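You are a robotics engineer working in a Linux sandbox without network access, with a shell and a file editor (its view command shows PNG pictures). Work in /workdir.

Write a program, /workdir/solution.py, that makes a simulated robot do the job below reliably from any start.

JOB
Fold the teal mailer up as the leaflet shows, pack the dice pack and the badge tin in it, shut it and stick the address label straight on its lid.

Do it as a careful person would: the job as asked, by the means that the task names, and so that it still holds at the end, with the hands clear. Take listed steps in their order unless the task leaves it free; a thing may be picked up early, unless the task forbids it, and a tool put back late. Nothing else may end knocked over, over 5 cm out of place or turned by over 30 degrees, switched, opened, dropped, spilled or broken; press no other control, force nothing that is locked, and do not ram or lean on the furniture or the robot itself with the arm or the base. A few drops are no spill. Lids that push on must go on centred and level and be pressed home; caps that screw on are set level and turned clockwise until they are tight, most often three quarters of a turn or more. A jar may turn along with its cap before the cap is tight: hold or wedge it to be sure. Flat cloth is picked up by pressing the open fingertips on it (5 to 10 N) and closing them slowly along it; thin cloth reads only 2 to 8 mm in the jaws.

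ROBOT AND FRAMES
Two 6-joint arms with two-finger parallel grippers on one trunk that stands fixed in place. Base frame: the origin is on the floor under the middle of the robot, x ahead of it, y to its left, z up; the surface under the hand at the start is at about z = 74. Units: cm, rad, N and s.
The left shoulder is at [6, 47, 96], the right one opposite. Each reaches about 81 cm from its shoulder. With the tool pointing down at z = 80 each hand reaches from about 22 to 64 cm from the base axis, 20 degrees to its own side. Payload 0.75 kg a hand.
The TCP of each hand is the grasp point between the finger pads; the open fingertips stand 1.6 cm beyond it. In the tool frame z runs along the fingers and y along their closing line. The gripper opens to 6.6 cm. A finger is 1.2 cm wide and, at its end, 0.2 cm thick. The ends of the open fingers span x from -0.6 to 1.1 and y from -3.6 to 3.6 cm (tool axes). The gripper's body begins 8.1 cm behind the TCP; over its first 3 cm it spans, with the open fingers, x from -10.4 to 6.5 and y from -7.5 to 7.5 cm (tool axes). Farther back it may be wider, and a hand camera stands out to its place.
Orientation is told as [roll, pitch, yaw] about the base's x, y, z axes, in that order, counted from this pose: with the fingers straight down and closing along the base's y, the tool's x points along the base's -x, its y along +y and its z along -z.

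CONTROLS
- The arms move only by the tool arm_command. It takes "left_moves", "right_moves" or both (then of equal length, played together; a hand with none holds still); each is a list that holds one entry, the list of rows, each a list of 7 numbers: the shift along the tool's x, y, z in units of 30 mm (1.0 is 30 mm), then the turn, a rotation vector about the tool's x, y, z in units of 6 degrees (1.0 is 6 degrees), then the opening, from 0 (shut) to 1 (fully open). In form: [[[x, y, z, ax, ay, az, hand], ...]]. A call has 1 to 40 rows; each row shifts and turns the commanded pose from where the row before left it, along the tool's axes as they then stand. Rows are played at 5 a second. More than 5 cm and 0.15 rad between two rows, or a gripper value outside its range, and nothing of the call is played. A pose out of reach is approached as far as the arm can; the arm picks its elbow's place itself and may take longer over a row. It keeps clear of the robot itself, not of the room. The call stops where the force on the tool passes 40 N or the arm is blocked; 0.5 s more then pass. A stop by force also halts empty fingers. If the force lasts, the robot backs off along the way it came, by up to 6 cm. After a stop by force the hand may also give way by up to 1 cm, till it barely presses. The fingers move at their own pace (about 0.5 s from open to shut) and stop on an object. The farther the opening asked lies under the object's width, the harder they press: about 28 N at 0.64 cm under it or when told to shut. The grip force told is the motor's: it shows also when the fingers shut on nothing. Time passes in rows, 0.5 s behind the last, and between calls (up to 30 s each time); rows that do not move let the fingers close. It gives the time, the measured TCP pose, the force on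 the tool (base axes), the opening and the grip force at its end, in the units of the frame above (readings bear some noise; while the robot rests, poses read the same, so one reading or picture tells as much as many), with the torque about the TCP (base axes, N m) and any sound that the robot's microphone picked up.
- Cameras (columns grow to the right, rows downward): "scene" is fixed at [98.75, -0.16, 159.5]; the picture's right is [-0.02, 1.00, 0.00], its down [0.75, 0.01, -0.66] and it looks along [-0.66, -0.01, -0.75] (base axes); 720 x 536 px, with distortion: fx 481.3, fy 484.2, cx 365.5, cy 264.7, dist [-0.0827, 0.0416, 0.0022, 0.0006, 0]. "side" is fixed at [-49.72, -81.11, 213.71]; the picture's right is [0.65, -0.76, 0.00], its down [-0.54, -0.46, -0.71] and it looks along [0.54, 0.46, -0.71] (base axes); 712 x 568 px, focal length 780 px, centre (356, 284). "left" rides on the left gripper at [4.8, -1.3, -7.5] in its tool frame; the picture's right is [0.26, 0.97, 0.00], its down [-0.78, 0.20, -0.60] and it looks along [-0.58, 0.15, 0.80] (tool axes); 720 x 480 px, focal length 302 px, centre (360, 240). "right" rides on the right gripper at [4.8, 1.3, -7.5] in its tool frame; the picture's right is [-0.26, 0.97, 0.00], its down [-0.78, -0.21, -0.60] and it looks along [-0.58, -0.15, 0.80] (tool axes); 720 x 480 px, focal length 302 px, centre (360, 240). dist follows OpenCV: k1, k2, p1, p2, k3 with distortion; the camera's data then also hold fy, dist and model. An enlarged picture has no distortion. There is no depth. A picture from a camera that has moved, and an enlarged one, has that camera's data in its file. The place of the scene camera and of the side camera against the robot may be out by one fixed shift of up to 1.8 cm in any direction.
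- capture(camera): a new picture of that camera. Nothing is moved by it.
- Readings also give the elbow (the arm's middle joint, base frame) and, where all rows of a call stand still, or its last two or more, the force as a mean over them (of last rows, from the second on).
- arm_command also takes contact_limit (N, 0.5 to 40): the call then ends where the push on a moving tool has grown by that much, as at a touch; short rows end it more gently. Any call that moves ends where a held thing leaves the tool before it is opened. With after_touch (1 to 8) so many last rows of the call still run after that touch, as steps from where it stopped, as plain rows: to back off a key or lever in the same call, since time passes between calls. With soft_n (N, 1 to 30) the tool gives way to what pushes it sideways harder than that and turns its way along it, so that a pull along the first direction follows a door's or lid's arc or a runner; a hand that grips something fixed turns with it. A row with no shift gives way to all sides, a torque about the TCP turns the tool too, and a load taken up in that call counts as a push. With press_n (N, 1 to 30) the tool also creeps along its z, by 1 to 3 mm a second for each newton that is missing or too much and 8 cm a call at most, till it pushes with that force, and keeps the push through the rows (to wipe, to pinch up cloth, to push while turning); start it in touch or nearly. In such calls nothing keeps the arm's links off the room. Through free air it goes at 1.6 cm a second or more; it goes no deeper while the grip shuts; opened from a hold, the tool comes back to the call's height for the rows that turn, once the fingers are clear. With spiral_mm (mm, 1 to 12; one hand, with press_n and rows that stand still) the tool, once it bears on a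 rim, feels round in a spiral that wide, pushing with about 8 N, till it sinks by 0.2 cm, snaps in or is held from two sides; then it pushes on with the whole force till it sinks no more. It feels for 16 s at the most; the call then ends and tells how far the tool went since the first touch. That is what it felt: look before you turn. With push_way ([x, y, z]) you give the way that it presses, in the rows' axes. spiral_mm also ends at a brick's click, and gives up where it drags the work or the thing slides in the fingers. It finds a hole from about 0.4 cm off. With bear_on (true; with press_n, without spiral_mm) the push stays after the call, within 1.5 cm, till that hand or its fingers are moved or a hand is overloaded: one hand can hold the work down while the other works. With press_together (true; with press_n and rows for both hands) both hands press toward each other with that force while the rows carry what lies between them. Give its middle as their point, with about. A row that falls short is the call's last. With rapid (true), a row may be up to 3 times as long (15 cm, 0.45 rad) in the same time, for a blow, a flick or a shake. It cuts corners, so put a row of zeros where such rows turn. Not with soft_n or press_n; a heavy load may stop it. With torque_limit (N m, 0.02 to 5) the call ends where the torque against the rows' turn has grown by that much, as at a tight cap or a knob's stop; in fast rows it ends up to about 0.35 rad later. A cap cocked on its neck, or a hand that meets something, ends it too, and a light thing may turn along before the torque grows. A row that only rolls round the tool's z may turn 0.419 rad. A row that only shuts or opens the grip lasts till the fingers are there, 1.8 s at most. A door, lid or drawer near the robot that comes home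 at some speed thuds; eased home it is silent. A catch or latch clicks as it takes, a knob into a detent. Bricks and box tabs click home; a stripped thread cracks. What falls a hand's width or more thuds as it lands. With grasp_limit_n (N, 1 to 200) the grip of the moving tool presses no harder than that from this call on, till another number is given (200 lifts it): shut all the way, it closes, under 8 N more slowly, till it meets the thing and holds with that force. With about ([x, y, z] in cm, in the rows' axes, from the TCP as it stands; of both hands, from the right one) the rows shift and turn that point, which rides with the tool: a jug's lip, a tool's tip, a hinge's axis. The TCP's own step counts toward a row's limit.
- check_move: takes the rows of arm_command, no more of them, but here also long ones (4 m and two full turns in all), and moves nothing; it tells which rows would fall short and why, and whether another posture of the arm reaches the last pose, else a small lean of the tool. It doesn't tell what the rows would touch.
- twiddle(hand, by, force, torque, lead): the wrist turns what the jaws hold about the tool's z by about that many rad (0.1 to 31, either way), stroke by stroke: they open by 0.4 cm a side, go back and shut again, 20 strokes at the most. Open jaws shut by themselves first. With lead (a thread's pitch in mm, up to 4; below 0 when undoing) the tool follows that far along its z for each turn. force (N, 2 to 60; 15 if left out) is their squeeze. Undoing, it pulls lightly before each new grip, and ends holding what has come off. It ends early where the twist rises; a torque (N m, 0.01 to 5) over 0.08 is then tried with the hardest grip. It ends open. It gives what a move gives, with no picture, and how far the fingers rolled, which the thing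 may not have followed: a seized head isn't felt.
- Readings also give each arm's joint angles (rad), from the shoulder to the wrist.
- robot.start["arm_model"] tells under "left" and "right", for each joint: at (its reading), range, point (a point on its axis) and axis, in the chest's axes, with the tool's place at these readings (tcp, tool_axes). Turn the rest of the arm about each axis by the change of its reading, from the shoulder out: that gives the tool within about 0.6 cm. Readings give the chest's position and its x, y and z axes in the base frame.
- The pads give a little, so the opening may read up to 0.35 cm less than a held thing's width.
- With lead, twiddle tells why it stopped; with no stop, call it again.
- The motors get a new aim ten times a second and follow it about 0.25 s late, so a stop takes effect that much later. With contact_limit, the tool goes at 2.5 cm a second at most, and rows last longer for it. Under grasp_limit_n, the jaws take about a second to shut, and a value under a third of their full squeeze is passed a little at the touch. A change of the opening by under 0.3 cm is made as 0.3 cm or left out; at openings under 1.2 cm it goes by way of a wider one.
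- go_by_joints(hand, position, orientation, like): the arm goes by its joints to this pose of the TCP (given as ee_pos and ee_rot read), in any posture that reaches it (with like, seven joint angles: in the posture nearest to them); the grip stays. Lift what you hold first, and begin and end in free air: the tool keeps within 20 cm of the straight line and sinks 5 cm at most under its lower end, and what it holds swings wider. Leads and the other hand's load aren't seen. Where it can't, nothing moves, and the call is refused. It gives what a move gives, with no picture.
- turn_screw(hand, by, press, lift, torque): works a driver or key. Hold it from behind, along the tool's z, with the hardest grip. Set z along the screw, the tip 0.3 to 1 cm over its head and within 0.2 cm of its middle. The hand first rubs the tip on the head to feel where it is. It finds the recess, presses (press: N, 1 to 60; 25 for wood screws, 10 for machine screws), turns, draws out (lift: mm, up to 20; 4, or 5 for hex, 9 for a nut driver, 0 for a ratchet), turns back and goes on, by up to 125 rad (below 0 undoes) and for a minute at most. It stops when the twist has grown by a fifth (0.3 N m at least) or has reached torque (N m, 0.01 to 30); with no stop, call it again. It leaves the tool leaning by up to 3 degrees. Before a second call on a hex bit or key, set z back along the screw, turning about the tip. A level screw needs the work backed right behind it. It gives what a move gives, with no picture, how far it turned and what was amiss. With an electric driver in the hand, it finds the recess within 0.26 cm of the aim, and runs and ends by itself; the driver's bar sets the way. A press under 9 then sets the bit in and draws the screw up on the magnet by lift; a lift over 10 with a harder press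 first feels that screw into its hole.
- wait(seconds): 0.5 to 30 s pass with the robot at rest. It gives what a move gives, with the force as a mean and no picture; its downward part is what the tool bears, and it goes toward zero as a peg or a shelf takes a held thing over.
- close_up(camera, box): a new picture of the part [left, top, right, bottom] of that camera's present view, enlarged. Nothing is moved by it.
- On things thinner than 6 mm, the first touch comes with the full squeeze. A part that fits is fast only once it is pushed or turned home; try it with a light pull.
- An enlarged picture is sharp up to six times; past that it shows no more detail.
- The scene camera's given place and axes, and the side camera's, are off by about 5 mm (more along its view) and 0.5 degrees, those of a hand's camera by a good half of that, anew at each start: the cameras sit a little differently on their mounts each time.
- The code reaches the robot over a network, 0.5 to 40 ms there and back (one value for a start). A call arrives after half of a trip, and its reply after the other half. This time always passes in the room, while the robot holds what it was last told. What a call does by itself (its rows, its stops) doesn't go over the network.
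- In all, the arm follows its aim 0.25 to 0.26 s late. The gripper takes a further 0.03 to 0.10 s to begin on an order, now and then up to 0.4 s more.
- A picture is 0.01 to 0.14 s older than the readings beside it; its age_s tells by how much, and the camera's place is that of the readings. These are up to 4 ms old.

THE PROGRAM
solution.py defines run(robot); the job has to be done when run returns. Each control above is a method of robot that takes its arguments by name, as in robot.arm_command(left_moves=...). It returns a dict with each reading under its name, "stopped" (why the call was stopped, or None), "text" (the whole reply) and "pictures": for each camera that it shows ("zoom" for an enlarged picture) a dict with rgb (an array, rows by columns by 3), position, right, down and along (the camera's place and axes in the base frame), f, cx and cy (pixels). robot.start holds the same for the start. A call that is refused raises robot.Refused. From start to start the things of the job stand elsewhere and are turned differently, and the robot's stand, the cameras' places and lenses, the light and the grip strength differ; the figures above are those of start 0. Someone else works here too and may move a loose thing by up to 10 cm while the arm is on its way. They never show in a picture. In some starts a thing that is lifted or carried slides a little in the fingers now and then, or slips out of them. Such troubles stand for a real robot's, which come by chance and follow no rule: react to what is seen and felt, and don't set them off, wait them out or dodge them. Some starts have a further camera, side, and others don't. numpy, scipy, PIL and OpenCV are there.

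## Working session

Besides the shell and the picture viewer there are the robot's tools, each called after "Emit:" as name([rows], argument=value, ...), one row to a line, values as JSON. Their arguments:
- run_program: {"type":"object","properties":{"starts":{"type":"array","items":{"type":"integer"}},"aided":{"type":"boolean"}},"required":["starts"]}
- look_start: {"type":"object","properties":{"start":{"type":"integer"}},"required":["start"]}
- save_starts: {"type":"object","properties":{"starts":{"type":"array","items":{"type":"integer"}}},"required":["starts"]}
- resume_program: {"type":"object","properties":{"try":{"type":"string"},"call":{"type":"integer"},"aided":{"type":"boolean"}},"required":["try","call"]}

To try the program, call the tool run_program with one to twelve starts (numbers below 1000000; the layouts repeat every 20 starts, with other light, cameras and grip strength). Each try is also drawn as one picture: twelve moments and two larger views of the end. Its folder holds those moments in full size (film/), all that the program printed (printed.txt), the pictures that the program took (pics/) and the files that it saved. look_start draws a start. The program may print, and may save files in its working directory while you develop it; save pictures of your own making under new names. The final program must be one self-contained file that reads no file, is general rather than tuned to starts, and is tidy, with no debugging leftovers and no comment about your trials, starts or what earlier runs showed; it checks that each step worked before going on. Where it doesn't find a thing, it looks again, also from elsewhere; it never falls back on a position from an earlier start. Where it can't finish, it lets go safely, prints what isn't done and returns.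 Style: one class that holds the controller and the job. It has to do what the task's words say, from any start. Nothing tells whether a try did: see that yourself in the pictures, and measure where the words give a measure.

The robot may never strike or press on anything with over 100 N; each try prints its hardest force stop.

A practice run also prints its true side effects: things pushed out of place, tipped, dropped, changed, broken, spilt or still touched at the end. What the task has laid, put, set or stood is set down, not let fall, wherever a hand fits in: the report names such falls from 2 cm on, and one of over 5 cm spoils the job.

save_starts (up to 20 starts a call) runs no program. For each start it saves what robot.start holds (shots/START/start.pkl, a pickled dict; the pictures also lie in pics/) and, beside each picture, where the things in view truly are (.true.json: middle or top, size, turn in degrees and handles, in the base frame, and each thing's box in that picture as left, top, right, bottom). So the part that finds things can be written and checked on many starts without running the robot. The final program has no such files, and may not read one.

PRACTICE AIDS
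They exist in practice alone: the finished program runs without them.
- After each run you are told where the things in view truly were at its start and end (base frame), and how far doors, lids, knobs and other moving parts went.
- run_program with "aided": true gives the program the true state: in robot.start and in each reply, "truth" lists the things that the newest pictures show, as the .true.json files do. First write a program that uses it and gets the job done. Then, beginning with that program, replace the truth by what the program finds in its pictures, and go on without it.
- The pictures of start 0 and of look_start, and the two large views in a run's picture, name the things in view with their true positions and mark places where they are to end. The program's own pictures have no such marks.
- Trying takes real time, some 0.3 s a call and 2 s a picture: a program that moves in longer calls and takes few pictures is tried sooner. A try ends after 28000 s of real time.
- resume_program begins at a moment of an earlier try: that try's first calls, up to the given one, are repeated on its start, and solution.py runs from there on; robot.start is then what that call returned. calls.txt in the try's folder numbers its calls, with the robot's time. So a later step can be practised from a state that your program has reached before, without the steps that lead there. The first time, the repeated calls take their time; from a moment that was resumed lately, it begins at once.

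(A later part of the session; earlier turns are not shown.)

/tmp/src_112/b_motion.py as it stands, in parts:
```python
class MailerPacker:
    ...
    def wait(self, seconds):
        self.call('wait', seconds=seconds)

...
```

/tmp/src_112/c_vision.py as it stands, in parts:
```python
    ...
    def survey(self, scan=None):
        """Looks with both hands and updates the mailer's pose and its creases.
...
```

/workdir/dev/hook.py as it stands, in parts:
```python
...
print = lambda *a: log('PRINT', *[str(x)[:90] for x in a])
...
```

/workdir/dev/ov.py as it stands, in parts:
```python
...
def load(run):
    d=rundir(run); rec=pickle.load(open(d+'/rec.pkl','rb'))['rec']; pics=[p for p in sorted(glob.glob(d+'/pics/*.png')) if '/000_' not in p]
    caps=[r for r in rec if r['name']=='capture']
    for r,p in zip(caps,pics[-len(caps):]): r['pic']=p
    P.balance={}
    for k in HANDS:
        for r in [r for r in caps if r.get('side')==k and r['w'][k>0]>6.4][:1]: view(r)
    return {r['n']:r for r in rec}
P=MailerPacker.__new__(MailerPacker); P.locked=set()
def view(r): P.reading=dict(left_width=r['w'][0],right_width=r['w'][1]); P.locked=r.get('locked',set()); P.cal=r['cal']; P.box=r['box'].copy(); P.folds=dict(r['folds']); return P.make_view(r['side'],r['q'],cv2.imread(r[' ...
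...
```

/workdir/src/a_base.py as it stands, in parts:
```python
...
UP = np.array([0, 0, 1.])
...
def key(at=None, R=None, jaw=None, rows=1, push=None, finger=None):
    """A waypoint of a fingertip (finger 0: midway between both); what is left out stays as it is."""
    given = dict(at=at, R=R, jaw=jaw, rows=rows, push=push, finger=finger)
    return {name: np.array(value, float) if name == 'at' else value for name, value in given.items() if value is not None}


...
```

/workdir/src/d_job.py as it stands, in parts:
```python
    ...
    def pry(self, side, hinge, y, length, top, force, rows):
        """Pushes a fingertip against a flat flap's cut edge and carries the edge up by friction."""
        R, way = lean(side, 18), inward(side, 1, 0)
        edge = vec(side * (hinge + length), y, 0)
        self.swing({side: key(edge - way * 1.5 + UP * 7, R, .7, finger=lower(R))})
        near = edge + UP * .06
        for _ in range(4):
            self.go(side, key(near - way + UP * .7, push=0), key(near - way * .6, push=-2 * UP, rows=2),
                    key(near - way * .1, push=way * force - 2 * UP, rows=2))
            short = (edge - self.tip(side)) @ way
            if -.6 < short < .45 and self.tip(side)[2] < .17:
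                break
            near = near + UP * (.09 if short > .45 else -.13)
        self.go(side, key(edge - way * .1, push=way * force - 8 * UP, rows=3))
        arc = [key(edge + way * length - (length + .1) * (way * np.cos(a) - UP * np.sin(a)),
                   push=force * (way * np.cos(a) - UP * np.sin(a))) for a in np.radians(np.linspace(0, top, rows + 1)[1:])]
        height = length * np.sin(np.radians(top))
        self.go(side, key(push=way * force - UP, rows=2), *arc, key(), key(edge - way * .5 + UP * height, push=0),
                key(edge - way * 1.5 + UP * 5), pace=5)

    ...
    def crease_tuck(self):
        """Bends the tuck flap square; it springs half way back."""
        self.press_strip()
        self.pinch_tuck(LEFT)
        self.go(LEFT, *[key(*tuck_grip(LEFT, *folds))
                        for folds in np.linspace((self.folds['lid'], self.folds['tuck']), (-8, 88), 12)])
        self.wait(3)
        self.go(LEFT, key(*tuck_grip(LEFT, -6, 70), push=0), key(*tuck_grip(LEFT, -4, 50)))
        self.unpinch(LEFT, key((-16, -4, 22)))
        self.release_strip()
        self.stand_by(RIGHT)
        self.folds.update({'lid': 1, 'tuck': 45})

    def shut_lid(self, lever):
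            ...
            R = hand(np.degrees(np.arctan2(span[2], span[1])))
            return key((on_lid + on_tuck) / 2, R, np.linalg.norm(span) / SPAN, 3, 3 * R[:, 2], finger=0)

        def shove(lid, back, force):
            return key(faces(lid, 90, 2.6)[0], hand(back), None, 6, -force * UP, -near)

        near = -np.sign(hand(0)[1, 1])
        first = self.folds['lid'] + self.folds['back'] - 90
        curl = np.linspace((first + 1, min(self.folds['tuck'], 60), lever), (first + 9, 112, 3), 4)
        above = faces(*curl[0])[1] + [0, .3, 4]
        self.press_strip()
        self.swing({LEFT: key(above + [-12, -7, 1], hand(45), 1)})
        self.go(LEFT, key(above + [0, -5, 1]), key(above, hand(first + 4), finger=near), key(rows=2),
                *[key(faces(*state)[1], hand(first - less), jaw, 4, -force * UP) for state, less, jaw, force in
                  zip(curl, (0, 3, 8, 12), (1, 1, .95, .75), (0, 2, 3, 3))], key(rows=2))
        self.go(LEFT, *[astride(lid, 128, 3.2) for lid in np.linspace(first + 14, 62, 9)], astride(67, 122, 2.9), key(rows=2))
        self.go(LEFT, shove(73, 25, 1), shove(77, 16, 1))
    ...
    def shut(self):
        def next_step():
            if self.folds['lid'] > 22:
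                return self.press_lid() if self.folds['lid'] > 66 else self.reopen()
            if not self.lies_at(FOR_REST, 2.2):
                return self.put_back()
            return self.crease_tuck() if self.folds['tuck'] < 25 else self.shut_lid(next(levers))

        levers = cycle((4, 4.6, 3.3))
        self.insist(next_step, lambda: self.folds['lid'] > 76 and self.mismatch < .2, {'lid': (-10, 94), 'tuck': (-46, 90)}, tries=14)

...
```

```bash
cd /workdir && dev/l | cut -c1-120 | grep -E "l=|tf=|leave|STOP" ; dev/sh 117_start83 s340 -0.5
```

```text
359 L [-2.7 1.6 17.6] [-0.2 0.2 0.1] 6.59 [-18 18 -2] l=8 tf=55 
361 L [-2.7 1.4 15.8] [-0.2 0.2 0.6] 5.29 [-17 18 6] l=12 tf=100 
363 L [-2.7 1.4 15.7] [-0.2 0.1 0.8] 4.98 [-4 4 10] tf=107 
365 L [-2.0 1.2 13.9] [0.5 -0.5 0.8] 3.11 [11 -13 7] l=19 tf=116 
367 L [-2.1 -0.4 12.9] [0.4 -0.6 0.8] 3.11 [6 -12 6] l=30 
369 L [-2.0 -1.5 11.6] [0.5 -0.7 0.7] 3.13 [3 -10 5] l=44 
371 L [-2.1 -2.2 10.1] [0.4 -0.5 0.7] 3.15 [-4 -2 10] l=56 
373 L [-2.1 -2.7 8.5] [0.4 -0.1 0.3] 3.19 [-1 -5 6] l=66 
377 L [-2.3 -2.0 8.9] [0.2 0 0.4] 3.11 [-2 1 0] l=69 tf=104 
379 STOP row 3 (left hand): the held thing left the tool; the commanded p shut_lid<shut_lid<next_step
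382 L [-2.4 -2.2 8.1] [0.1 -0.1 0.1] 3.04 [-6 10 4] l=75 tf=101 rlw=104 
388 L [-2.4 -2.4 6.9] [0.1 -0.1 0.1] 3.04 [-8 11 3] l=84 tf=96 
390 L [-2.5 -2.5 6.2] [0.0 -0.1 0] 3.04 [-9 10 2] l=89 tf=91 
392 L [-2.5 -2.5 5.9] [0 -0.1 -0.1] 3.00 [-10 10 8] l=91 tf=88 
399 leave [0.2 0.0 -0.1] 443 92 8 | l 84/92 tf 89/88
117_start83 call 340
```

Emit:
resume_program(try="117_start83", call=340, aided=true)

```text
start 83: the program ran to its end; ended at 1005 s after 50 calls; force stops 0; side effects: none; picture: runs/123_start83/film.png
truly, at the start (base frame, cm): teal mailer middle [28.5, 1.1, 74.1], turned -72.0 degrees; dice pack middle [57.3, 46.5, 74.9], turned -69.0 degrees; teal mailer inside top [28.9, 1.2, 74.3], turned -72.0 degrees; badge tin middle [42.8, 43.5, 74.8], turned -7.0 degrees; address label middle [38.6, -39.0, 81.5], turned -59.0 degrees; teal mailer right outer wall middle [32.4, -10.6, 74.1], turned to -0.0 degrees (shut 90.0, open 0.0); teal mailer right back ear middle [39.9, -7.1, 74.1], turned to 0.0 degrees (shut 90.0, open 0.0); teal mailer right wall top middle [33.4, -13.7, 74.1], turned to 0.0 degrees (shut 90.0, open 0.0); teal mailer back wall middle [36.5, 3.7, 74.1], turned to -0.0 degrees (shut 90.0, open 0.0); teal mailer right inner wall middle [34.4, -16.8, 74.1], turned to 0.0 degrees (shut 90.0, open 0.0); teal mailer right front ear middle [24.3, -12.3, 74.1], turned to -0.0 degrees (shut 90.0, open 0.0); teal mailer right lid wing middle [47.5, -3.5, 74.1], turned to 0.0 degrees (shut 90.0, open 0.0); teal mailer front wall middle [20.6, -1.5, 74.1], turned to 0.0 degrees (shut 90.0, open 0.0); teal mailer lid middle [44.2, 6.3, 74.1], turned to -0.0 degrees (shut 90.0, open 0.0); teal mailer left back ear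 middle [32.8, 14.5, 74.1], turned to 0.0 degrees (shut 90.0, open 0.0); teal mailer left outer wall middle [24.7, 12.8, 74.1], turned to -0.0 degrees (shut 90.0, open 0.0)
truly, at the end (base frame, cm): teal mailer middle [37.3, 2.2, 74.1], turned -89.0 degrees; dice pack middle [37.0, 5.6, 75.2], turned 1.0 degrees; teal mailer inside top [37.7, 2.2, 74.3], turned -89.0 degrees; badge tin middle [37.3, -0.7, 75.1], turned -85.0 degrees; address label middle [38.6, -39.0, 81.5], turned -59.0 degrees; teal mailer left wall top middle [37.2, 11.2, 80.0], turned to 92.9 degrees (shut 90.0, open 0.0); teal mailer right wall top middle [37.5, -6.8, 80.0], turned to 93.2 degrees (shut 90.0, open 0.0); teal mailer left outer wall middle [37.2, 11.6, 77.1], turned to 89.5 degrees (shut 90.0, open 0.0); teal mailer right outer wall middle [37.5, -7.1, 77.1], turned to 89.5 degrees (shut 90.0, open 0.0); teal mailer left lid wing middle [37.3, 10.1, 77.7], turned to 100.0 degrees (shut 90.0, open 0.0); teal mailer right lid wing middle [37.6, -5.6, 77.7], turned to 100.3 degrees (shut 90.0, open 0.0); teal mailer left inner wall middle [37.2, 10.9, 77.1], turned to 86.4 degrees (shut 90.0, open 0.0); teal mailer right inner wall middle [37.5, -6.4, 77.1], turned to 86.1 degrees (shut 90.0, open 0.0); teal mailer lid middle [37.4, 2.2, 79.8], turned to 91.5 degrees (shut 90.0, open 0.0); label feeder middle [42.8, -36.5, 77.7], turned -59.0 degrees; teal mailer front wall middle [31.9, 2.1, 77.1], turned to 89.3 degrees (shut 90.0, open 0.0)
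truly, parts that move: teal mailer right outer wall turns from 90 (shut) to 0 (open) degrees: -0 at the start, -0 to 90.4 on the way, 89.5 at the end; teal mailer right back ear turns from 90 (shut) to 0 (open) degrees: 0 at the start, 0 to 90 on the way, 89.5 at the end; teal mailer right wall top turns from 90 (shut) to 0 (open) degrees: 0 at the start, 0 to 93.3 on the way, 93.2 at the end; teal mailer back wall turns from 90 (shut) to 0 (open) degrees: -0 at the start, -0 to 91.3 on the way, 91 at the end; teal mailer right inner wall turns from 90 (shut) to 0 (open) degrees: 0 at the start, 0 to 86.1 on the way, 86.1 at the end; teal mailer right front ear turns from 90 (shut) to 0 (open) degrees: -0 at the start, -0 to 90 on the way, 89.5 at the end; teal mailer right lid wing turns from 90 (shut) to 0 (open) degrees: 0 at the start, 0 to 100.4 on the way, 100.3 at the end; teal mailer front wall turns from 90 (shut) to 0 (open) degrees: 0 at the start, 0 to 89.9 on the way, 89.3 at the end
```

```bash
cd /workdir && dev/l | cut -c1-120 | grep -E "l=|tf=|leave|STOP"
```

```text
350 L [-2.4 1.5 17.3] [0.1 -0.1 -0.2] 6.59 [-16 16 0] l=4 tf=75 
352 L [-2.5 1.6 15.3] [0.0 0.2 -0.1] 5.30 [-15 14 2] tf=106 
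354 L [-2.4 1.5 15.0] [0.1 0.0 -0.1] 5.02 [-18 16 1] tf=112 
356 L [-2.5 1.9 13.7] [0.0 0.1 0.6] 3.22 [12 -14 5] l=17 tf=116 
358 L [-2.4 0.3 12.7] [0.1 0 0.5] 3.22 [8 -10 5] l=29 
360 L [-2.3 -0.9 11.4] [0.2 -0.1 0.5] 3.22 [4 -10 4] l=41 
362 L [-2.3 -1.9 9.5] [0.2 -0.1 0.0] 3.23 [-3 -1 10] l=57 
364 L [-2.3 -2.4 8.3] [0.2 0.2 0.1] 3.23 [1 -6 5] l=65 
368 L [-2.5 -1.4 8.9] [0 0.5 0.4] 3.14 [3 0 -5] l=69 tf=104 
370 STOP row 1 (left hand): the held thing left the tool; the commanded p shut_lid<shut_lid<next_step
373 L [-2.6 -1.9 8.1] [-0.1 0.2 0.1] 3.10 [-5 10 2] l=74 tf=102 
379 L [-2.6 -2.2 6.9] [-0.1 0.1 0.1] 3.10 [-7 10 3] l=83 tf=96 
381 L [-2.6 -2.2 6.1] [-0.1 0.1 -0.1] 3.09 [-8 10 3] l=89 tf=91 
383 L [-2.6 -2.2 5.8] [-0.1 0.1 -0.1] 3.06 [-9 10 8] bw=91 l=91 tf=88 
390 leave [0.0 0.1 0.4] 396 88 7 | l 85/92 tf 89/88
```

```bash
cd /workdir && python3 - <<'E'
import sys; sys.path.insert(0,'dev'); from sub import *
sub("cycle((4, 4.6, 3.3))","cycle((4.3, 4.9, 3.6))")
sub("""(-8, 88), 12)])
        self.wait(3)""","""(-8, 88), 12)])
        self.wait(5)""")
E
dev/sh 117_start83 s340 -0.65
```

```text
117_start83 call 340
```

Emit:
resume_program(try="117_start83", call=340, aided=true)

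```text
start 83: the program ran to its end; ended at 1005 s after 50 calls; force stops 0; side effects: none; picture: runs/124_start83/film.png
truly, at the start (base frame, cm): teal mailer middle [28.5, 1.1, 74.1], turned -72.0 degrees; dice pack middle [57.3, 46.5, 74.9], turned -69.0 degrees; teal mailer inside top [28.9, 1.2, 74.3], turned -72.0 degrees; badge tin middle [42.8, 43.5, 74.8], turned -7.0 degrees; address label middle [38.6, -39.0, 81.5], turned -59.0 degrees; teal mailer right outer wall middle [32.4, -10.6, 74.1], turned to -0.0 degrees (shut 90.0, open 0.0); teal mailer right back ear middle [39.9, -7.1, 74.1], turned to 0.0 degrees (shut 90.0, open 0.0); teal mailer right wall top middle [33.4, -13.7, 74.1], turned to 0.0 degrees (shut 90.0, open 0.0); teal mailer back wall middle [36.5, 3.7, 74.1], turned to -0.0 degrees (shut 90.0, open 0.0); teal mailer right inner wall middle [34.4, -16.8, 74.1], turned to 0.0 degrees (shut 90.0, open 0.0); teal mailer right front ear middle [24.3, -12.3, 74.1], turned to -0.0 degrees (shut 90.0, open 0.0); teal mailer right lid wing middle [47.5, -3.5, 74.1], turned to 0.0 degrees (shut 90.0, open 0.0); teal mailer front wall middle [20.6, -1.5, 74.1], turned to 0.0 degrees (shut 90.0, open 0.0); teal mailer lid middle [44.2, 6.3, 74.1], turned to -0.0 degrees (shut 90.0, open 0.0); teal mailer left back ear middle [32.8, 14.5, 74.1], turned to 0.0 degrees (shut 90.0, open 0.0); teal mailer left outer wall middle [24.7, 12.8, 74.1], turned to -0.0 degrees (shut 90.0, open 0.0)
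truly, at the end (base frame, cm): teal mailer middle [37.3, 2.3, 74.1], turned -89.0 degrees; dice pack middle [36.9, 5.6, 75.2], turned 1.0 degrees; teal mailer inside top [37.7, 2.3, 74.3], turned -89.0 degrees; badge tin middle [37.3, -0.6, 75.1], turned -85.0 degrees; address label middle [38.6, -39.0, 81.5], turned -59.0 degrees; teal mailer left wall top middle [37.1, 11.3, 80.0], turned to 92.7 degrees (shut 90.0, open 0.0); teal mailer right wall top middle [37.5, -6.7, 80.0], turned to 93.2 degrees (shut 90.0, open 0.0); teal mailer left outer wall middle [37.1, 11.6, 77.1], turned to 89.5 degrees (shut 90.0, open 0.0); teal mailer right outer wall middle [37.5, -7.1, 77.1], turned to 89.5 degrees (shut 90.0, open 0.0); teal mailer left lid wing middle [37.2, 10.1, 77.7], turned to 100.0 degrees (shut 90.0, open 0.0); teal mailer left inner wall middle [37.1, 10.9, 77.1], turned to 86.6 degrees (shut 90.0, open 0.0); teal mailer right lid wing middle [37.6, -5.5, 77.7], turned to 100.3 degrees (shut 90.0, open 0.0); teal mailer right inner wall middle [37.5, -6.4, 77.1], turned to 86.1 degrees (shut 90.0, open 0.0); teal mailer lid middle [37.4, 2.3, 79.8], turned to 91.5 degrees (shut 90.0, open 0.0); label feeder middle [42.8, -36.5, 77.7], turned -59.0 degrees; teal mailer front wall middle [31.9, 2.2, 77.1], turned to 89.3 degrees (shut 90.0, open 0.0)
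truly, parts that move: teal mailer right outer wall turns from 90 (shut) to 0 (open) degrees: -0 at the start, -0 to 90.4 on the way, 89.5 at the end; teal mailer right back ear turns from 90 (shut) to 0 (open) degrees: 0 at the start, 0 to 90 on the way, 89.5 at the end; teal mailer right wall top turns from 90 (shut) to 0 (open) degrees: 0 at the start, 0 to 93.3 on the way, 93.2 at the end; teal mailer back wall turns from 90 (shut) to 0 (open) degrees: -0 at the start, -0 to 91.3 on the way, 91 at the end; teal mailer right inner wall turns from 90 (shut) to 0 (open) degrees: 0 at the start, 0 to 86.1 on the way, 86.1 at the end; teal mailer right front ear turns from 90 (shut) to 0 (open) degrees: -0 at the start, -0 to 90 on the way, 89.5 at the end; teal mailer right lid wing turns from 90 (shut) to 0 (open) degrees: 0 at the start, 0 to 100.4 on the way, 100.3 at the end; teal mailer front wall turns from 90 (shut) to 0 (open) degrees: 0 at the start, 0 to 89.9 on the way, 89.3 at the end
```

```bash
cd /workdir && dev/l | cut -c1-120 | grep -E "l=|tf=|leave|STOP"; python3 - <<'E'
import sys; sys.path.insert(0,'/workdir/dev')
from ov import *
for run in ('117_start103','118'):
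  R=load(run)
  for n,r in R.items():
    if 'after' in r and r['scan'] and 'tuck' in r['scan']:
        V={k['side']:view(k) for k in (R[n-1],r)}; P.look=lambda s:V[s]
        try: P.survey({'lid': (-10, 94), 'tuck': (-46, 90)})
        except RuntimeError: print('lost')
        print(run,n,'lid %.0f/%.0f tuck %.0f/%.0f (was %.0f) mis %.2f'%(P.folds['lid'],r['TF']['lid'],P.folds['tuck'],r['TF']['tuck'],r['after'][1]['tuck'],P.mismatch))
E
```

```text
350 L [-2.4 1.2 17.3] [0.1 -0.2 -0.2] 6.59 [-17 17 -2] tf=84 
352 L [-2.4 1.4 15.1] [0.1 -0.1 -0.3] 5.30 [-18 18 0] tf=109 
354 L [-2.4 1.4 14.9] [0.1 -0.1 -0.2] 5.02 [-18 16 -1] tf=112 
356 L [-2.3 1.8 13.7] [0.2 0 0.5] 3.22 [14 -15 4] l=18 tf=115 
358 L [-2.4 0.4 12.6] [0.1 0 0.4] 3.18 [8 -10 5] l=30 
360 L [-2.4 -0.9 11.2] [0.1 -0.1 0.2] 3.18 [6 -12 1] l=43 
362 L [-2.3 -1.8 9.5] [0.2 -0.1 0.0] 3.22 [-3 -2 10] l=57 
364 L [-2.4 -2.3 8.2] [0.1 0.3 0] 3.22 [1 -6 5] l=66 
368 STOP row 6 (left hand): the held thing left the tool; the commanded p shut_lid<shut_lid<next_step
371 L [-2.7 -1.6 8.8] [-0.2 0.4 0.4] 3.09 [2 -1 -4] l=69 tf=104 
373 L [-2.6 -2.0 8.0] [-0.1 0.1 0.0] 3.09 [-6 12 3] l=76 tf=101 
379 L [-2.5 -2.2 6.9] [0 0.1 0.0] 3.09 [-7 11 3] l=83 tf=96 
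381 L [-2.6 -2.3 6.1] [-0.1 0 -0.1] 3.07 [-8 11 3] l=89 tf=91 
383 L [-2.6 -2.3 5.8] [-0.1 0.0 -0.2] 3.04 [-9 12 8] bw=91 l=91 tf=88 
390 leave [0.0 0.1 0.3] 430 92 5 | l 85/92 tf 87/88
117_start103 349 lid -2/1 tuck 42/43 (was 44) mis 0.24
117_start103 363 lid 53/54 tuck 41/43 (was 41) mis 0.12
117_start103 374 lid 10/12 tuck 41/43 (was 117) mis 0.24
117_start103 381 lid 14/14 tuck 49/49 (was 49) mis 0.22
117_start103 395 lid 52/54 tuck 42/43 (was 42) mis 0.08
117_start103 406 lid 14/12 tuck 42/43 (was 40) mis 0.21
117_start103 413 lid 13/14 tuck 49/50 (was 49) mis 0.30
117_start103 427 lid 54/54 tuck 42/43 (was 42) mis 0.10
117_start103 438 lid 10/11 tuck 79/43 (was 114) mis 0.24
117_start103 455 lid 58/57 tuck -42/-40 (was 116) mis 0.14
118 396 lid 53/54 tuck 37/38 (was 37) mis 0.08
118 407 lid 11/13 tuck 38/37 (was 114) mis 0.24
118 414 lid 13/14 tuck 89/48 (was 115) mis 0.28
118 464 lid 41/45 tuck -26/-31 (was -20) mis 0.16
118 475 lid 13/17 tuck -20/-23 (was -21) mis 0.21
118 489 lid 10/11 tuck 42/38 (was 44) mis 0.27
118 536 lid 56/54 tuck 37/39 (was 37) mis 0.04
118 547 lid 7/10 tuck 42/38 (was 40) mis 0.26
118 594 lid 56/54 tuck 36/39 (was 35) mis 0.05
118 605 lid 7/10 tuck 42/38 (was 40) mis 0.24
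```

```bash
cd /workdir && python3 - <<'E'
import sys; sys.path.insert(0,'dev'); from sub import *
sub("min(self.folds['tuck'], 60)","min(self.folds['tuck'], 55)")
E
dev/l 117_start83 6 6 | cut -c1-150; dev/rd 117_start83 149 156 L;  dev/l 117_start166 6 6 | cut -c1-150; dev/l 117_start172 4 4 | cut -c1-150; python3 - <<'E'
import pickle,glob,numpy as np
# pry readings: force sizes in all prys
for d in sorted(glob.glob('/workdir/runs/117_*')):
    rec=pickle.load(open(d+'/rec.pkl','rb'))['rec']
    out=[]
    for r in rec:
        if r['where'].startswith('pry<pry_side') and r['name']=='arm_command':
            k=int(r['tip'][1][0]>15 and r['tip'][1][2]<3)
            if r['tip'][k][2]<1: out.append('%s%d:%.2f/%.2f F%.0f'%('LR'[k],r['n'],21.57-abs(r['tip'][k][0]),r['tip'][k][2],np.linalg.norm(r['F'][k])))
    print(d[-8:],*out)
E
```

```text
/workdir/runs/117_start83
== 6 raising the left wall @151 t=415 cpu=57
154 STOP row 7 (left hand): the force on the tool passed its limit at 40  pry<pry_side<fold_side
PRINT Trying again: the arm stopped: stopped in row 7 (left hand): the force on the tool passed its limit at 4
165 fold_side [0.1 0.1 0] 444 98 5 | low 1/0
176 pry_side [0.1 0.0 0] 261 97 3 | low 11/12
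183 leave [-0.1 0.1 0.3] 263 95 8 | lbe 77/90 low 49/48
191 leave [0.0 -0.1 0.7] 283 97 5 | lbe 77/78 low 47/48 lwt 40/38
149 swing 415 | L w6.58 F 9 -7 -4 @ -15.2 -6.7 16.0 e -0.1 0.1 -0.0
152 pry_side 421 | L w6.58 F 7 -5 -5 @ -15.6 -7.2 16.0 e -0.1 0.0 -0.0
153 swing 423 | L w4.67 F -8 5 1 @ -23.1 -0.2 6.9 e -0.1 -0.2 -0.1
154 pry 426 | L w4.67 F -3 0 1 @ -22.3 -0.2 0.0 e -0.6 -0.2 -0.0
155 jump 426 | L w4.62 F 5 -3 -4 @ -22.4 -0.3 0.0 e -0.1 -0.1 -0.0
156 jump 427 | L w4.66 F 5 -3 -4 @ -22.4 -0.3 0.1 e -0.1 -0.1 0.1
/workdir/runs/117_start166
== 6 raising the left wall @172 t=447 cpu=60
181 pry_side [0.1 0 0.0] 254 94 9 | low 0/1
191 pry_side [0 0.1 -0.5] 254 95 6 | low -0/1
200 pry_side [0.1 -0.1 -0.4] 261 95 6 | low 12/12
207 leave [0.1 -0.1 -0.4] 273 94 6 | lbe 81/91 low 48/48
215 leave [0.1 -0.1 -0.2] 297 97 7 | lbe 80/82 low 46/48 lwt 46/41
/workdir/runs/117_start172
== 4 folding the front wall @104 t=255 cpu=47
114 drag [0 -0.1 0.4] 405 94 2 | bw 86/95
128 raise_front [0 -0.1 -0.2] 402 96 2 | fw -1/0 bw 86/88 lfe 6/6
145 raise_front [0.0 -0.1 0.2] 382 96 4 | fw 15/16 lfe 22/22
161 set_front [0.1 -0.1 -0.1] 397 97 8 | fw 85/83 lfe -29/-33 rfe -30/-33
173 set_front [0.0 0 -0.2] 499 97 6 | fw 90/91 lfe -33/-36 rfe -33/-36
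start103 L182:-0.29/0.08 F16 L183:-0.20/0.13 F24 R235:-0.04/-0.04 F18 R236:-0.03/-0.04 F19
start106 L166:-0.11/-0.01 F17 L167:-0.00/-0.01 F21 R222:0.08/0.02 F16 R223:0.08/0.02 F17
start121 L190:-0.21/0.05 F20 L191:-0.23/-0.03 F22 R250:0.14/0.01 F16 R251:0.17/0.02 F19
start136 L167:-0.22/-0.05 F15 L168:-0.21/-0.08 F17 R227:0.29/-0.04 F15 R228:0.40/0.01 F19
start137 L161:0.03/0.08 F13 L162:0.06/-0.03 F15 R218:0.14/0.14 F22 R219:0.09/0.16 F24
start158 L189:-0.15/0.00 F20 L190:-0.08/0.04 F23 R246:0.06/-0.02 F15 R247:0.08/-0.09 F16
start159 L163:-0.10/0.07 F14 L164:-0.14/-0.01 F22 R216:0.27/0.10 F12 R217:0.27/0.04 F16
start166 L175:-0.08/0.09 F13 L176:-0.06/-0.00 F13 L184:1.05/0.37 F10 L185:-0.07/0.02 F16 L186:-0.04/0.05 F7 L194:0.00/0.04 F14 L195:0.01/-0.03 F13 R248:0.41/0.09 F18 R249:0.39/0.09 F17
start172 L192:-0.04/0.06 F15 L193:0.00/0.01 F20 R251:0.09/0.02 F18 R252:0.06/0.04 F20
start173 L173:-0.08/0.04 F17 L174:-0.09/-0.06 F22 R226:0.05/0.04 F18 R227:0.09/0.09 F25
start175 L228:-0.08/-0.00 F15 L229:-0.10/-0.01 F20 R285:0.35/-0.04 F18 R286:0.34/-0.07 F24
_start83 L154:-0.75/0.02 F3 L170:-0.11/0.01 F14 L171:-0.11/0.01 F22 R229:0.15/-0.01 F17 R230:0.14/-0.07 F20
```

```bash
cd /workdir && python3 - <<'E'
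import sys; sys.path.insert(0,'dev'); from sub import *
sub("key(near - way * .6, push=-2 * UP, rows=2),","key(near - way * .6, push=-2 * UP, rows=3),")
E
python3 dev/dr.py 3 | tail -3; dev/mk; cp -r src /tmp/src_125
```

```text
3 press_strip<shut_lid:1242 13 r.fing/row=0.5@12 r.fing/rwt=0.5@12
3 release_strip<shut_lid:1246 7 r.fing/row=0.5@0 r.fing/rwt=0.5@0
rows 4629
```

Emit:
run_program(starts=[103,100,102,104,105,107,108,109,110,111,114,149], aided=true)

```text
start 103: the program ran to its end; ended at 1115 s after 389 calls; force stops 0; side effects: none; picture: runs/125_start103/film.png
truly, at the start (base frame, cm): teal mailer middle [28.5, 1.1, 74.1], turned -72.0 degrees; dice pack middle [57.3, 46.5, 74.9], turned -69.0 degrees; teal mailer inside top [28.9, 1.2, 74.3], turned -72.0 degrees; badge tin middle [42.8, 43.5, 74.8], turned -7.0 degrees; address label middle [38.6, -39.0, 81.5], turned -59.0 degrees; teal mailer right outer wall middle [32.4, -10.6, 74.1], turned to -0.0 degrees (shut 90.0, open 0.0); teal mailer right back ear middle [39.9, -7.1, 74.1], turned to 0.0 degrees (shut 90.0, open 0.0); teal mailer right wall top middle [33.4, -13.7, 74.1], turned to 0.0 degrees (shut 90.0, open 0.0); teal mailer right inner wall middle [34.4, -16.8, 74.1], turned to 0.0 degrees (shut 90.0, open 0.0); teal mailer left lid wing middle [41.0, 16.1, 74.1], turned to 0.0 degrees (shut 90.0, open 0.0); teal mailer right front ear middle [24.3, -12.3, 74.1], turned to -0.0 degrees (shut 90.0, open 0.0); teal mailer back wall middle [36.5, 3.7, 74.1], turned to -0.0 degrees (shut 90.0, open 0.0); teal mailer right lid wing middle [47.5, -3.5, 74.1], turned to 0.0 degrees (shut 90.0, open 0.0); teal mailer front wall middle [20.6, -1.5,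 74.1], turned to 0.0 degrees (shut 90.0, open 0.0); teal mailer left back ear middle [32.8, 14.5, 74.1], turned to 0.0 degrees (shut 90.0, open 0.0); teal mailer lid middle [44.2, 6.3, 74.1], turned to -0.0 degrees (shut 90.0, open 0.0)
truly, at the end (base frame, cm): teal mailer middle [37.9, 2.3, 74.1], turned -92.0 degrees; dice pack middle [37.8, 5.9, 75.2], turned -2.0 degrees; teal mailer inside top [38.3, 2.3, 74.3], turned -92.0 degrees; badge tin middle [37.6, -0.5, 75.1], turned -88.0 degrees; address label middle [37.7, 0.7, 80.0], turned -92.0 degrees; teal mailer left wall top middle [38.2, 11.3, 80.0], turned to 93.0 degrees (shut 90.0, open 0.0); teal mailer left front ear middle [35.2, 11.5, 77.0], turned to 89.5 degrees (shut 90.0, open 0.0); label feeder middle [42.8, -36.5, 77.7], turned -59.0 degrees; teal mailer left outer wall middle [38.2, 11.7, 77.1], turned to 89.5 degrees (shut 90.0, open 0.0); teal mailer left lid wing middle [38.3, 10.1, 77.7], turned to 100.0 degrees (shut 90.0, open 0.0); teal mailer left inner wall middle [38.2, 11.0, 77.1], turned to 86.3 degrees (shut 90.0, open 0.0); teal mailer right wall top middle [37.5, -6.7, 80.0], turned to 93.3 degrees (shut 90.0, open 0.0); teal mailer left back ear middle [41.2, 11.2, 76.9], turned to 89.5 degrees (shut 90.0, open 0.0); teal mailer right front ear middle [34.5, -6.6, 77.0], turned to 89.5 degrees (shut 90.0, open 0.0); teal mailer right outer wall middle [37.5, -7.0, 77.1], turned to 89.5 degrees (shut 90.0, open 0.0); teal mailer right inner wall middle [37.5, -6.3, 77.1], turned to 86.0 degrees (shut 90.0, open 0.0)
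truly, parts that move: teal mailer right outer wall turns from 90 (shut) to 0 (open) degrees: -0 at the start, -2.9 to 90.5 on the way, 89.5 at the end; teal mailer right back ear turns from 90 (shut) to 0 (open) degrees: 0 at the start, -77.7 to 157.8 on the way, 89.5 at the end; teal mailer right wall top turns from 90 (shut) to 0 (open) degrees: 0 at the start, -0.8 to 99.1 on the way, 93.3 at the end; teal mailer right inner wall turns from 90 (shut) to 0 (open) degrees: 0 at the start, 0 to 110.8 on the way, 86 at the end; teal mailer left lid wing turns from 90 (shut) to 0 (open) degrees: 0 at the start, -4.8 to 172 on the way, 100 at the end; teal mailer right front ear turns from 90 (shut) to 0 (open) degrees: -0 at the start, -64.5 to 161.4 on the way, 89.5 at the end; teal mailer back wall turns from 90 (shut) to 0 (open) degrees: -0 at the start, -0.1 to 162.4 on the way, 91 at the end; teal mailer right lid wing turns from 90 (shut) to 0 (open) degrees: 0 at the start, 0 to 172 on the way, 99.9 at the end

start 100: the program ran to its end; ended at 1091 s after 389 calls; force stops 0; side effects: none; picture: runs/125_start100/film.png
truly, at the start (base frame, cm): teal mailer middle [31.5, -7.6, 74.1], turned -61.0 degrees; dice pack middle [35.1, 44.7, 74.9], turned 44.0 degrees; teal mailer inside top [31.9, -7.5, 74.3], turned -61.0 degrees; badge tin middle [57.7, 34.7, 74.8], turned 121.0 degrees; address label middle [46.2, -41.4, 81.5], turned -126.0 degrees; teal mailer left back ear middle [33.2, 6.3, 74.1], turned to 0.0 degrees (shut 90.0, open 0.0); teal mailer back wall middle [38.8, -3.6, 74.1], turned to -0.0 degrees (shut 90.0, open 0.0); teal mailer left lid wing middle [41.0, 9.4, 74.1], turned to 0.0 degrees (shut 90.0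, open 0.0); teal mailer left inner wall middle [22.4, 8.8, 74.1], turned to 0.0 degrees (shut 90.0, open 0.0); teal mailer left wall top middle [24.0, 6.0, 74.1], turned to 0.0 degrees (shut 90.0, open 0.0); teal mailer right outer wall middle [37.5, -18.4, 74.1], turned to -0.0 degrees (shut 90.0, open 0.0); teal mailer front wall middle [24.2, -11.7, 74.1], turned to 0.0 degrees (shut 90.0, open 0.0); teal mailer right back ear middle [44.2, -13.6, 74.1], turned to 0.0 degrees (shut 90.0, open 0.0); teal mailer left outer wall middle [25.6, 3.1, 74.1], turned to -0.0 degrees (shut 90.0, open 0.0); teal mailer right wall top middle [39.1, -21.3, 74.1], turned to 0.0 degrees (shut 90.0, open 0.0); teal mailer right front ear middle [29.8, -21.6, 74.1], turned to -0.0 degrees (shut 90.0, open 0.0)
truly, at the end (base frame, cm): teal mailer middle [37.8, 2.2, 74.1], turned -91.0 degrees; teal mailer inside top [38.2, 2.2, 74.3], turned -91.0 degrees; badge tin middle [37.3, -0.7, 75.1], turned 101.0 degrees; address label middle [37.7, 0.6, 80.0], turned -91.0 degrees; teal mailer left wall top middle [37.9, 11.2, 80.0], turned to 91.9 degrees (shut 90.0, open 0.0); teal mailer left front ear middle [34.9, 11.2, 77.0], turned to 89.5 degrees (shut 90.0, open 0.0); teal mailer left outer wall middle [37.9, 11.5, 77.1], turned to 89.5 degrees (shut 90.0, open 0.0); teal mailer left inner wall middle [37.9, 10.8, 77.1], turned to 87.4 degrees (shut 90.0, open 0.0); teal mailer left lid wing middle [38.0, 10.0, 77.7], turned to 99.7 degrees (shut 90.0, open 0.0); teal mailer right wall top middle [37.6, -6.8, 80.0], turned to 93.6 degrees (shut 90.0, open 0.0); teal mailer left back ear middle [40.9, 11.1, 76.9], turned to 89.5 degrees (shut 90.0, open 0.0); teal mailer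 right front ear middle [34.6, -6.8, 77.0], turned to 89.5 degrees (shut 90.0, open 0.0); teal mailer right outer wall middle [37.6, -7.2, 77.1], turned to 89.5 degrees (shut 90.0, open 0.0); teal mailer right inner wall middle [37.6, -6.5, 77.1], turned to 85.7 degrees (shut 90.0, open 0.0); teal mailer right lid wing middle [37.7, -5.6, 77.7], turned to 100.1 degrees (shut 90.0, open 0.0); teal mailer right back ear middle [40.6, -6.9, 76.9], turned to 89.5 degrees (shut 90.0, open 0.0)
truly, parts that move: teal mailer left back ear turns from 90 (shut) to 0 (open) degrees: 0 at the start, -76.7 to 146.5 on the way, 89.5 at the end; teal mailer back wall turns from 90 (shut) to 0 (open) degrees: -0 at the start, -0.1 to 162.1 on the way, 91 at the end; teal mailer left lid wing turns from 90 (shut) to 0 (open) degrees: 0 at the start, -4.9 to 172 on the way, 99.7 at the end; teal mailer left inner wall turns from 90 (shut) to 0 (open) degrees: 0 at the start, -0.3 to 111 on the way, 87.4 at the end; teal mailer left wall top turns from 90 (shut) to 0 (open) degrees: 0 at the start, -0.7 to 94.3 on the way, 91.9 at the end; teal mailer right outer wall turns from 90 (shut) to 0 (open) degrees: -0 at the start, -5.2 to 90.4 on the way, 89.5 at the end; teal mailer front wall turns from 90 (shut) to 0 (open) degrees: 0 at the start, 0 to 157.5 on the way, 89.4 at the end; teal mailer right back ear turns from 90 (shut) to 0 (open) degrees: 0 at the start, -76.7 to 151.3 on the way, 89.5 at the end

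start 102: the program ran to its end; ended at 1074 s after 376 calls; force stops 0; side effects: none; picture: runs/125_start102/film.png
truly, at the start (base frame, cm): teal mailer middle [25.8, 1.8, 74.1], turned -92.0 degrees; dice pack middle [52.6, 45.3, 74.9], turned 52.0 degrees; teal mailer inside top [26.2, 1.8, 74.3], turned -92.0 degrees; badge tin middle [37.6, 32.7, 74.8], turned 99.0 degrees; address label middle [46.3, -43.8, 81.5], turned -101.0 degrees; teal mailer right back ear middle [33.6, -9.9, 74.1], turned to 0.0 degrees (shut 90.0, open 0.0); teal mailer right lid wing middle [42.0, -9.1, 74.1], turned to 0.0 degrees (shut 90.0, open 0.0); teal mailer back wall middle [34.1, 1.5, 74.1], turned to -0.0 degrees (shut 90.0, open 0.0); teal mailer right outer wall middle [25.3, -10.5, 74.1], turned to -0.0 degrees (shut 90.0, open 0.0); teal mailer right wall top middle [25.2, -13.8, 74.1], turned to 0.0 degrees (shut 90.0, open 0.0); teal mailer lid middle [42.3, 1.2, 74.1], turned to -0.0 degrees (shut 90.0, open 0.0); teal mailer left inner wall middle [26.4, 20.6, 74.1], turned to 0.0 degrees (shut 90.0, open 0.0); teal mailer right inner wall middle [25.1, -17.0, 74.1], turned to 0.0 degrees (shut 90.0, open 0.0); teal mailer left wall top middle [26.3, 17.4, 74.1], turned to 0.0 degrees (shut 90.0, open 0.0); teal mailer left back ear middle [34.3, 12.9, 74.1], turned to 0.0 degrees (shut 90.0, open 0.0); teal mailer left lid wing middle [42.7, 11.6, 74.1], turned to 0.0 degrees (shut 90.0, open 0.0)
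truly, at the end (base frame, cm): teal mailer middle [38.3, 1.4, 74.1], turned -92.0 degrees; dice pack middle [37.8, 5.0, 75.2], turned -2.0 degrees; teal mailer inside top [38.7, 1.4, 74.3], turned -92.0 degrees; badge tin middle [38.0, -1.3, 75.1], turned 18.0 degrees; address label middle [38.1, -0.3, 80.0], turned -93.0 degrees; teal mailer left wall top middle [38.7, 10.4, 80.0], turned to 92.2 degrees (shut 90.0, open 0.0); teal mailer left front ear middle [35.6, 10.5, 77.0], turned to 89.5 degrees (shut 90.0, open 0.0); teal mailer right wall top middle [37.9, -7.6, 80.0], turned to 93.3 degrees (shut 90.0, open 0.0); teal mailer left outer wall middle [38.7, 10.7, 77.1], turned to 89.5 degrees (shut 90.0, open 0.0); teal mailer left lid wing middle [38.7, 9.3, 77.7], turned to 97.2 degrees (shut 90.0, open 0.0); teal mailer left inner wall middle [38.7, 10.0, 77.1], turned to 87.1 degrees (shut 90.0, open 0.0); teal mailer left back ear middle [41.7, 10.3, 76.9], turned to 89.5 degrees (shut 90.0, open 0.0); teal mailer right front ear middle [34.9, -7.5, 77.0], turned to 89.5 degrees (shut 90.0, open 0.0); teal mailer right outer wall middle [37.9, -8.0, 77.1], turned to 89.5 degrees (shut 90.0, open 0.0); teal mailer right inner wall middle [38.0, -7.3, 77.1], turned to 86.0 degrees (shut 90.0, open 0.0); teal mailer right lid wing middle [38.1, -6.5, 77.7], turned to 99.9 degrees (shut 90.0, open 0.0)
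truly, parts that move: teal mailer right back ear turns from 90 (shut) to 0 (open) degrees: 0 at the start, -77.2 to 140 on the way, 89.5 at the end; teal mailer right lid wing turns from 90 (shut) to 0 (open) degrees: 0 at the start, 0 to 172 on the way, 99.9 at the end; teal mailer back wall turns from 90 (shut) to 0 (open) degrees: -0 at the start, -0.1 to 162.3 on the way, 91.1 at the end; teal mailer right outer wall turns from 90 (shut) to 0 (open) degrees: -0 at the start, -3.4 to 90.4 on the way, 89.5 at the end; teal mailer right wall top turns from 90 (shut) to 0 (open) degrees: 0 at the start, -0.8 to 99.1 on the way, 93.3 at the end; teal mailer lid turns from 90 (shut) to 0 (open) degrees: -0 at the start, -2.9 to 91.5 on the way, 91.5 at the end; teal mailer left inner wall turns from 90 (shut) to 0 (open) degrees: 0 at the start, -0.2 to 109.5 on the way, 87.1 at the end; teal mailer right inner wall turns from 90 (shut) to 0 (open) degrees: 0 at the start, 0 to 110 on the way, 86 at the end

start 104: the program ran to its end; ended at 520 s after 188 calls; force stops 0; side effects: none; picture: runs/125_start104/film.png
truly, at the start (base frame, cm): teal mailer middle [28.6, -1.1, 74.1], turned -97.0 degrees; dice pack middle [24.8, 27.8, 74.9], turned 49.0 degrees; teal mailer inside top [29.0, -1.1, 74.3], turned -97.0 degrees; badge tin middle [40.3, 39.6, 74.8], turned -103.0 degrees; address label middle [55.6, -47.4, 81.5], turned -110.0 degrees; teal mailer left inner wall middle [30.8, 17.6, 74.1], turned to 0.0 degrees (shut 90.0, open 0.0); teal mailer left back ear middle [38.1, 9.2, 74.1], turned to 0.0 degrees (shut 90.0, open 0.0); teal mailer left wall top middle [30.4, 14.4, 74.1], turned to 0.0 degrees (shut 90.0, open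 0.0); teal mailer left outer wall middle [30.1, 11.1, 74.1], turned to -0.0 degrees (shut 90.0, open 0.0); teal mailer right back ear middle [35.4, -13.4, 74.1], turned to 0.0 degrees (shut 90.0, open 0.0); teal mailer right outer wall middle [27.1, -13.3, 74.1], turned to -0.0 degrees (shut 90.0, open 0.0); teal mailer left lid wing middle [46.3, 7.2, 74.1], turned to 0.0 degrees (shut 90.0, open 0.0); teal mailer right wall top middle [26.8, -16.6, 74.1], turned to 0.0 degrees (shut 90.0, open 0.0); teal mailer back wall middle [36.9, -2.1, 74.1], turned to -0.0 degrees (shut 90.0, open 0.0); teal mailer right lid wing middle [43.9, -13.3, 74.1], turned to 0.0 degrees (shut 90.0, open 0.0); teal mailer right inner wall middle [26.4, -19.8, 74.1], turned to 0.0 degrees (shut 90.0, open 0.0)
truly, at the end (base frame, cm): teal mailer middle [43.7, 1.9, 74.2], turned -90.0 degrees; dice pack middle [24.8, 27.8, 74.9], turned 49.0 degrees; teal mailer inside top [44.1, 1.9, 74.3], turned -90.0 degrees; badge tin middle [40.3, 39.6, 74.8], turned -103.0 degrees; address label middle [55.6, -47.4, 81.5], turned -110.0 degrees; teal mailer left lid wing middle [48.5, 12.3, 85.2], turned to 2.6 degrees (shut 90.0, open 0.0); teal mailer left front ear middle [36.5, 12.8, 76.7], turned to -36.8 degrees (shut 90.0, open 0.0); teal mailer right lid wing middle [48.5, -8.4, 85.3], turned to 0.6 degrees (shut 90.0, open 0.0); teal mailer left inner wall middle [43.7, 20.7, 74.3], turned to 1.1 degrees (shut 90.0, open 0.0); teal mailer right front ear middle [36.4, -9.0, 76.7], turned to -36.8 degrees (shut 90.0, open 0.0); teal mailer tuck flap middle [47.2, 1.9, 92.9], turned to 0.1 degrees (shut 90.0, open 0.0); teal mailer left wall top middle [43.7, 17.5, 74.2], turned to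 1.1 degrees (shut 90.0, open 0.0); teal mailer right inner wall middle [43.6, -16.9, 74.2], turned to 0.2 degrees (shut 90.0, open 0.0); teal mailer left outer wall middle [43.7, 14.2, 74.1], turned to 0.0 degrees (shut 90.0, open 0.0); teal mailer right wall top middle [43.6, -13.7, 74.2], turned to 1.1 degrees (shut 90.0, open 0.0); teal mailer left back ear middle [50.7, 12.8, 76.9], turned to -36.7 degrees (shut 90.0, open 0.0)
truly, parts that move: teal mailer left inner wall turns from 90 (shut) to 0 (open) degrees: 0 at the start, 0 to 1.3 on the way, 1.1 at the end; teal mailer left back ear turns from 90 (shut) to 0 (open) degrees: 0 at the start, -75 to 0.1 on the way, -36.7 at the end; teal mailer left wall top turns from 90 (shut) to 0 (open) degrees: 0 at the start, -0.3 to 1.2 on the way, 1.1 at the end; teal mailer left outer wall turns from 90 (shut) to 0 (open) degrees: -0 at the start, -0 to 0.5 on the way, 0 at the end; teal mailer right back ear turns from 90 (shut) to 0 (open) degrees: 0 at the start, -75 to 0.2 on the way, -36.8 at the end; teal mailer right outer wall turns from 90 (shut) to 0 (open) degrees: -0 at the start, -2.2 to 0.4 on the way, -0 at the end; teal mailer left lid wing turns from 90 (shut) to 0 (open) degrees: 0 at the start, -4.3 to 39.4 on the way, 2.6 at the end; teal mailer right wall top turns from 90 (shut) to 0 (open) degrees: 0 at the start, -0.7 to 1.2 on the way, 1.1 at the end

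start 105: the program ran to its end; ended at 1125 s after 393 calls; force stops 0; side effects: none; picture: runs/125_start105/film.png
truly, at the start (base frame, cm): teal mailer middle [29.9, 8.6, 74.1], turned -57.0 degrees; dice pack middle [63.8, 30.3, 74.9], turned 175.0 degrees; teal mailer inside top [30.2, 8.8, 74.3], turned -57.0 degrees; badge tin middle [62.4, 37.4, 74.8], turned 10.0 degrees; address label middle [57.3, -33.1, 81.5], turned -76.0 degrees; teal mailer right outer wall middle [36.5, -1.7, 74.1], turned to -0.0 degrees (shut 90.0, open 0.0); teal mailer right wall top middle [38.3, -4.5, 74.1], turned to 0.0 degrees (shut 90.0, open 0.0); teal mailer right inner wall middle [40.0, -7.2, 74.1], turned to 0.0 degrees (shut 90.0, open 0.0); teal mailer right front ear middle [29.1, -5.4, 74.1], turned to -0.0 degrees (shut 90.0, open 0.0); teal mailer right back ear middle [42.9, 3.5, 74.1], turned to 0.0 degrees (shut 90.0, open 0.0); teal mailer front wall middle [22.9, 4.1, 74.1], turned to 0.0 degrees (shut 90.0, open 0.0); teal mailer left lid wing middle [38.3, 26.3, 74.1], turned to 0.0 degrees (shut 90.0, open 0.0); teal mailer back wall middle [36.9, 13.1, 74.1], turned to -0.0 degrees (shut 90.0, open 0.0); teal mailer right lid wing middle [49.4, 8.8, 74.1], turned to 0.0 degrees (shut 90.0, open 0.0); teal mailer tuck flap middle [50.4, 21.7, 74.1], turned to -0.0 degrees (shut 90.0, open 0.0); teal mailer left back ear middle [30.7, 22.6, 74.1], turned to 0.0 degrees (shut 90.0, open 0.0)
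truly, at the end (base frame, cm): teal mailer middle [39.9, 2.6, 74.1], turned -90.0 degrees; teal mailer inside top [40.3, 2.6, 74.3], turned -90.0 degrees; badge tin middle [39.8, -0.3, 75.1], turned 52.0 degrees; address label middle [39.8, 0.9, 80.0], turned -90.0 degrees; teal mailer left wall top middle [39.9, 11.6, 80.0], turned to 92.1 degrees (shut 90.0, open 0.0); teal mailer left front ear middle [36.8, 11.6, 77.0], turned to 89.5 degrees (shut 90.0, open 0.0); teal mailer left outer wall middle [39.9, 12.0, 77.1], turned to 89.5 degrees (shut 90.0, open 0.0); teal mailer left inner wall middle [39.9, 11.3, 77.1], turned to 87.2 degrees (shut 90.0, open 0.0); teal mailer left lid wing middle [40.0, 10.4, 77.7], turned to 100.0 degrees (shut 90.0, open 0.0); teal mailer left back ear middle [42.9, 11.6, 76.9], turned to 89.5 degrees (shut 90.0, open 0.0); teal mailer right wall top middle [39.9, -6.4, 80.0], turned to 93.9 degrees (shut 90.0, open 0.0); teal mailer right front ear middle [36.8, -6.4, 77.0], turned to 89.5 degrees (shut 90.0, open 0.0); teal mailer right outer wall middle [39.9, -6.7, 77.1], turned to 89.6 degrees (shut 90.0, open 0.0); teal mailer lid middle [39.9, 2.6, 79.8], turned to 91.5 degrees (shut 90.0, open 0.0); teal mailer right inner wall middle [39.9, -6.0, 77.1], turned to 85.4 degrees (shut 90.0, open 0.0); teal mailer right lid wing middle [40.0, -5.2, 77.7], turned to 100.1 degrees (shut 90.0, open 0.0)
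truly, parts that move: teal mailer right outer wall turns from 90 (shut) to 0 (open) degrees: -0 at the start, -1.9 to 90.4 on the way, 89.6 at the end; teal mailer right wall top turns from 90 (shut) to 0 (open) degrees: 0 at the start, -0.7 to 99.1 on the way, 93.9 at the end; teal mailer right inner wall turns from 90 (shut) to 0 (open) degrees: 0 at the start, 0 to 109.8 on the way, 85.4 at the end; teal mailer right front ear turns from 90 (shut) to 0 (open) degrees: -0 at the start, -62 to 164.6 on the way, 89.5 at the end; teal mailer right back ear turns from 90 (shut) to 0 (open) degrees: 0 at the start, -77.6 to 156.2 on the way, 89.5 at the end; teal mailer front wall turns from 90 (shut) to 0 (open) degrees: 0 at the start, 0 to 157.9 on the way, 89.4 at the end; teal mailer left lid wing turns from 90 (shut) to 0 (open) degrees: 0 at the start, -5.1 to 172 on the way, 100 at the end; teal mailer back wall turns from 90 (shut) to 0 (open) degrees: -0 at the start, -0.1 to 162.4 on the way, 91 at the end

start 107: the program ran to its end; ended at 1114 s after 395 calls; force stops 0; side effects: none; picture: runs/125_start107/film.png
truly, at the start (base frame, cm): teal mailer middle [31.4, 11.4, 74.1], turned -105.0 degrees; dice pack middle [63.3, 46.9, 74.9], turned 8.0 degrees; teal mailer inside top [31.7, 11.3, 74.3], turned -105.0 degrees; badge tin middle [38.7, 37.7, 74.8], turned -76.0 degrees; address label middle [55.1, -38.6, 81.5], turned -109.0 degrees; teal mailer left inner wall middle [36.4, 29.6, 74.1], turned to 0.0 degrees (shut 90.0, open 0.0); teal mailer left wall top middle [35.5, 26.5, 74.1], turned to 0.0 degrees (shut 90.0, open 0.0); teal mailer right wall top middle [27.2, -3.6, 74.1], turned to 0.0 degrees (shut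 90.0, open 0.0); teal mailer right outer wall middle [28.1, -0.4, 74.1], turned to -0.0 degrees (shut 90.0, open 0.0); teal mailer right inner wall middle [26.4, -6.7, 74.1], turned to 0.0 degrees (shut 90.0, open 0.0); teal mailer left outer wall middle [34.6, 23.3, 74.1], turned to -0.0 degrees (shut 90.0, open 0.0); teal mailer right back ear middle [36.3, -1.7, 74.1], turned to 0.0 degrees (shut 90.0, open 0.0); teal mailer right front ear middle [20.4, 2.7, 74.1], turned to -0.0 degrees (shut 90.0, open 0.0); teal mailer left front ear middle [26.5, 24.6, 74.1], turned to -0.0 degrees (shut 90.0, open 0.0); teal mailer left back ear middle [42.3, 20.2, 74.1], turned to 0.0 degrees (shut 90.0, open 0.0); teal mailer back wall middle [39.4, 9.2, 74.1], turned to -0.0 degrees (shut 90.0, open 0.0)
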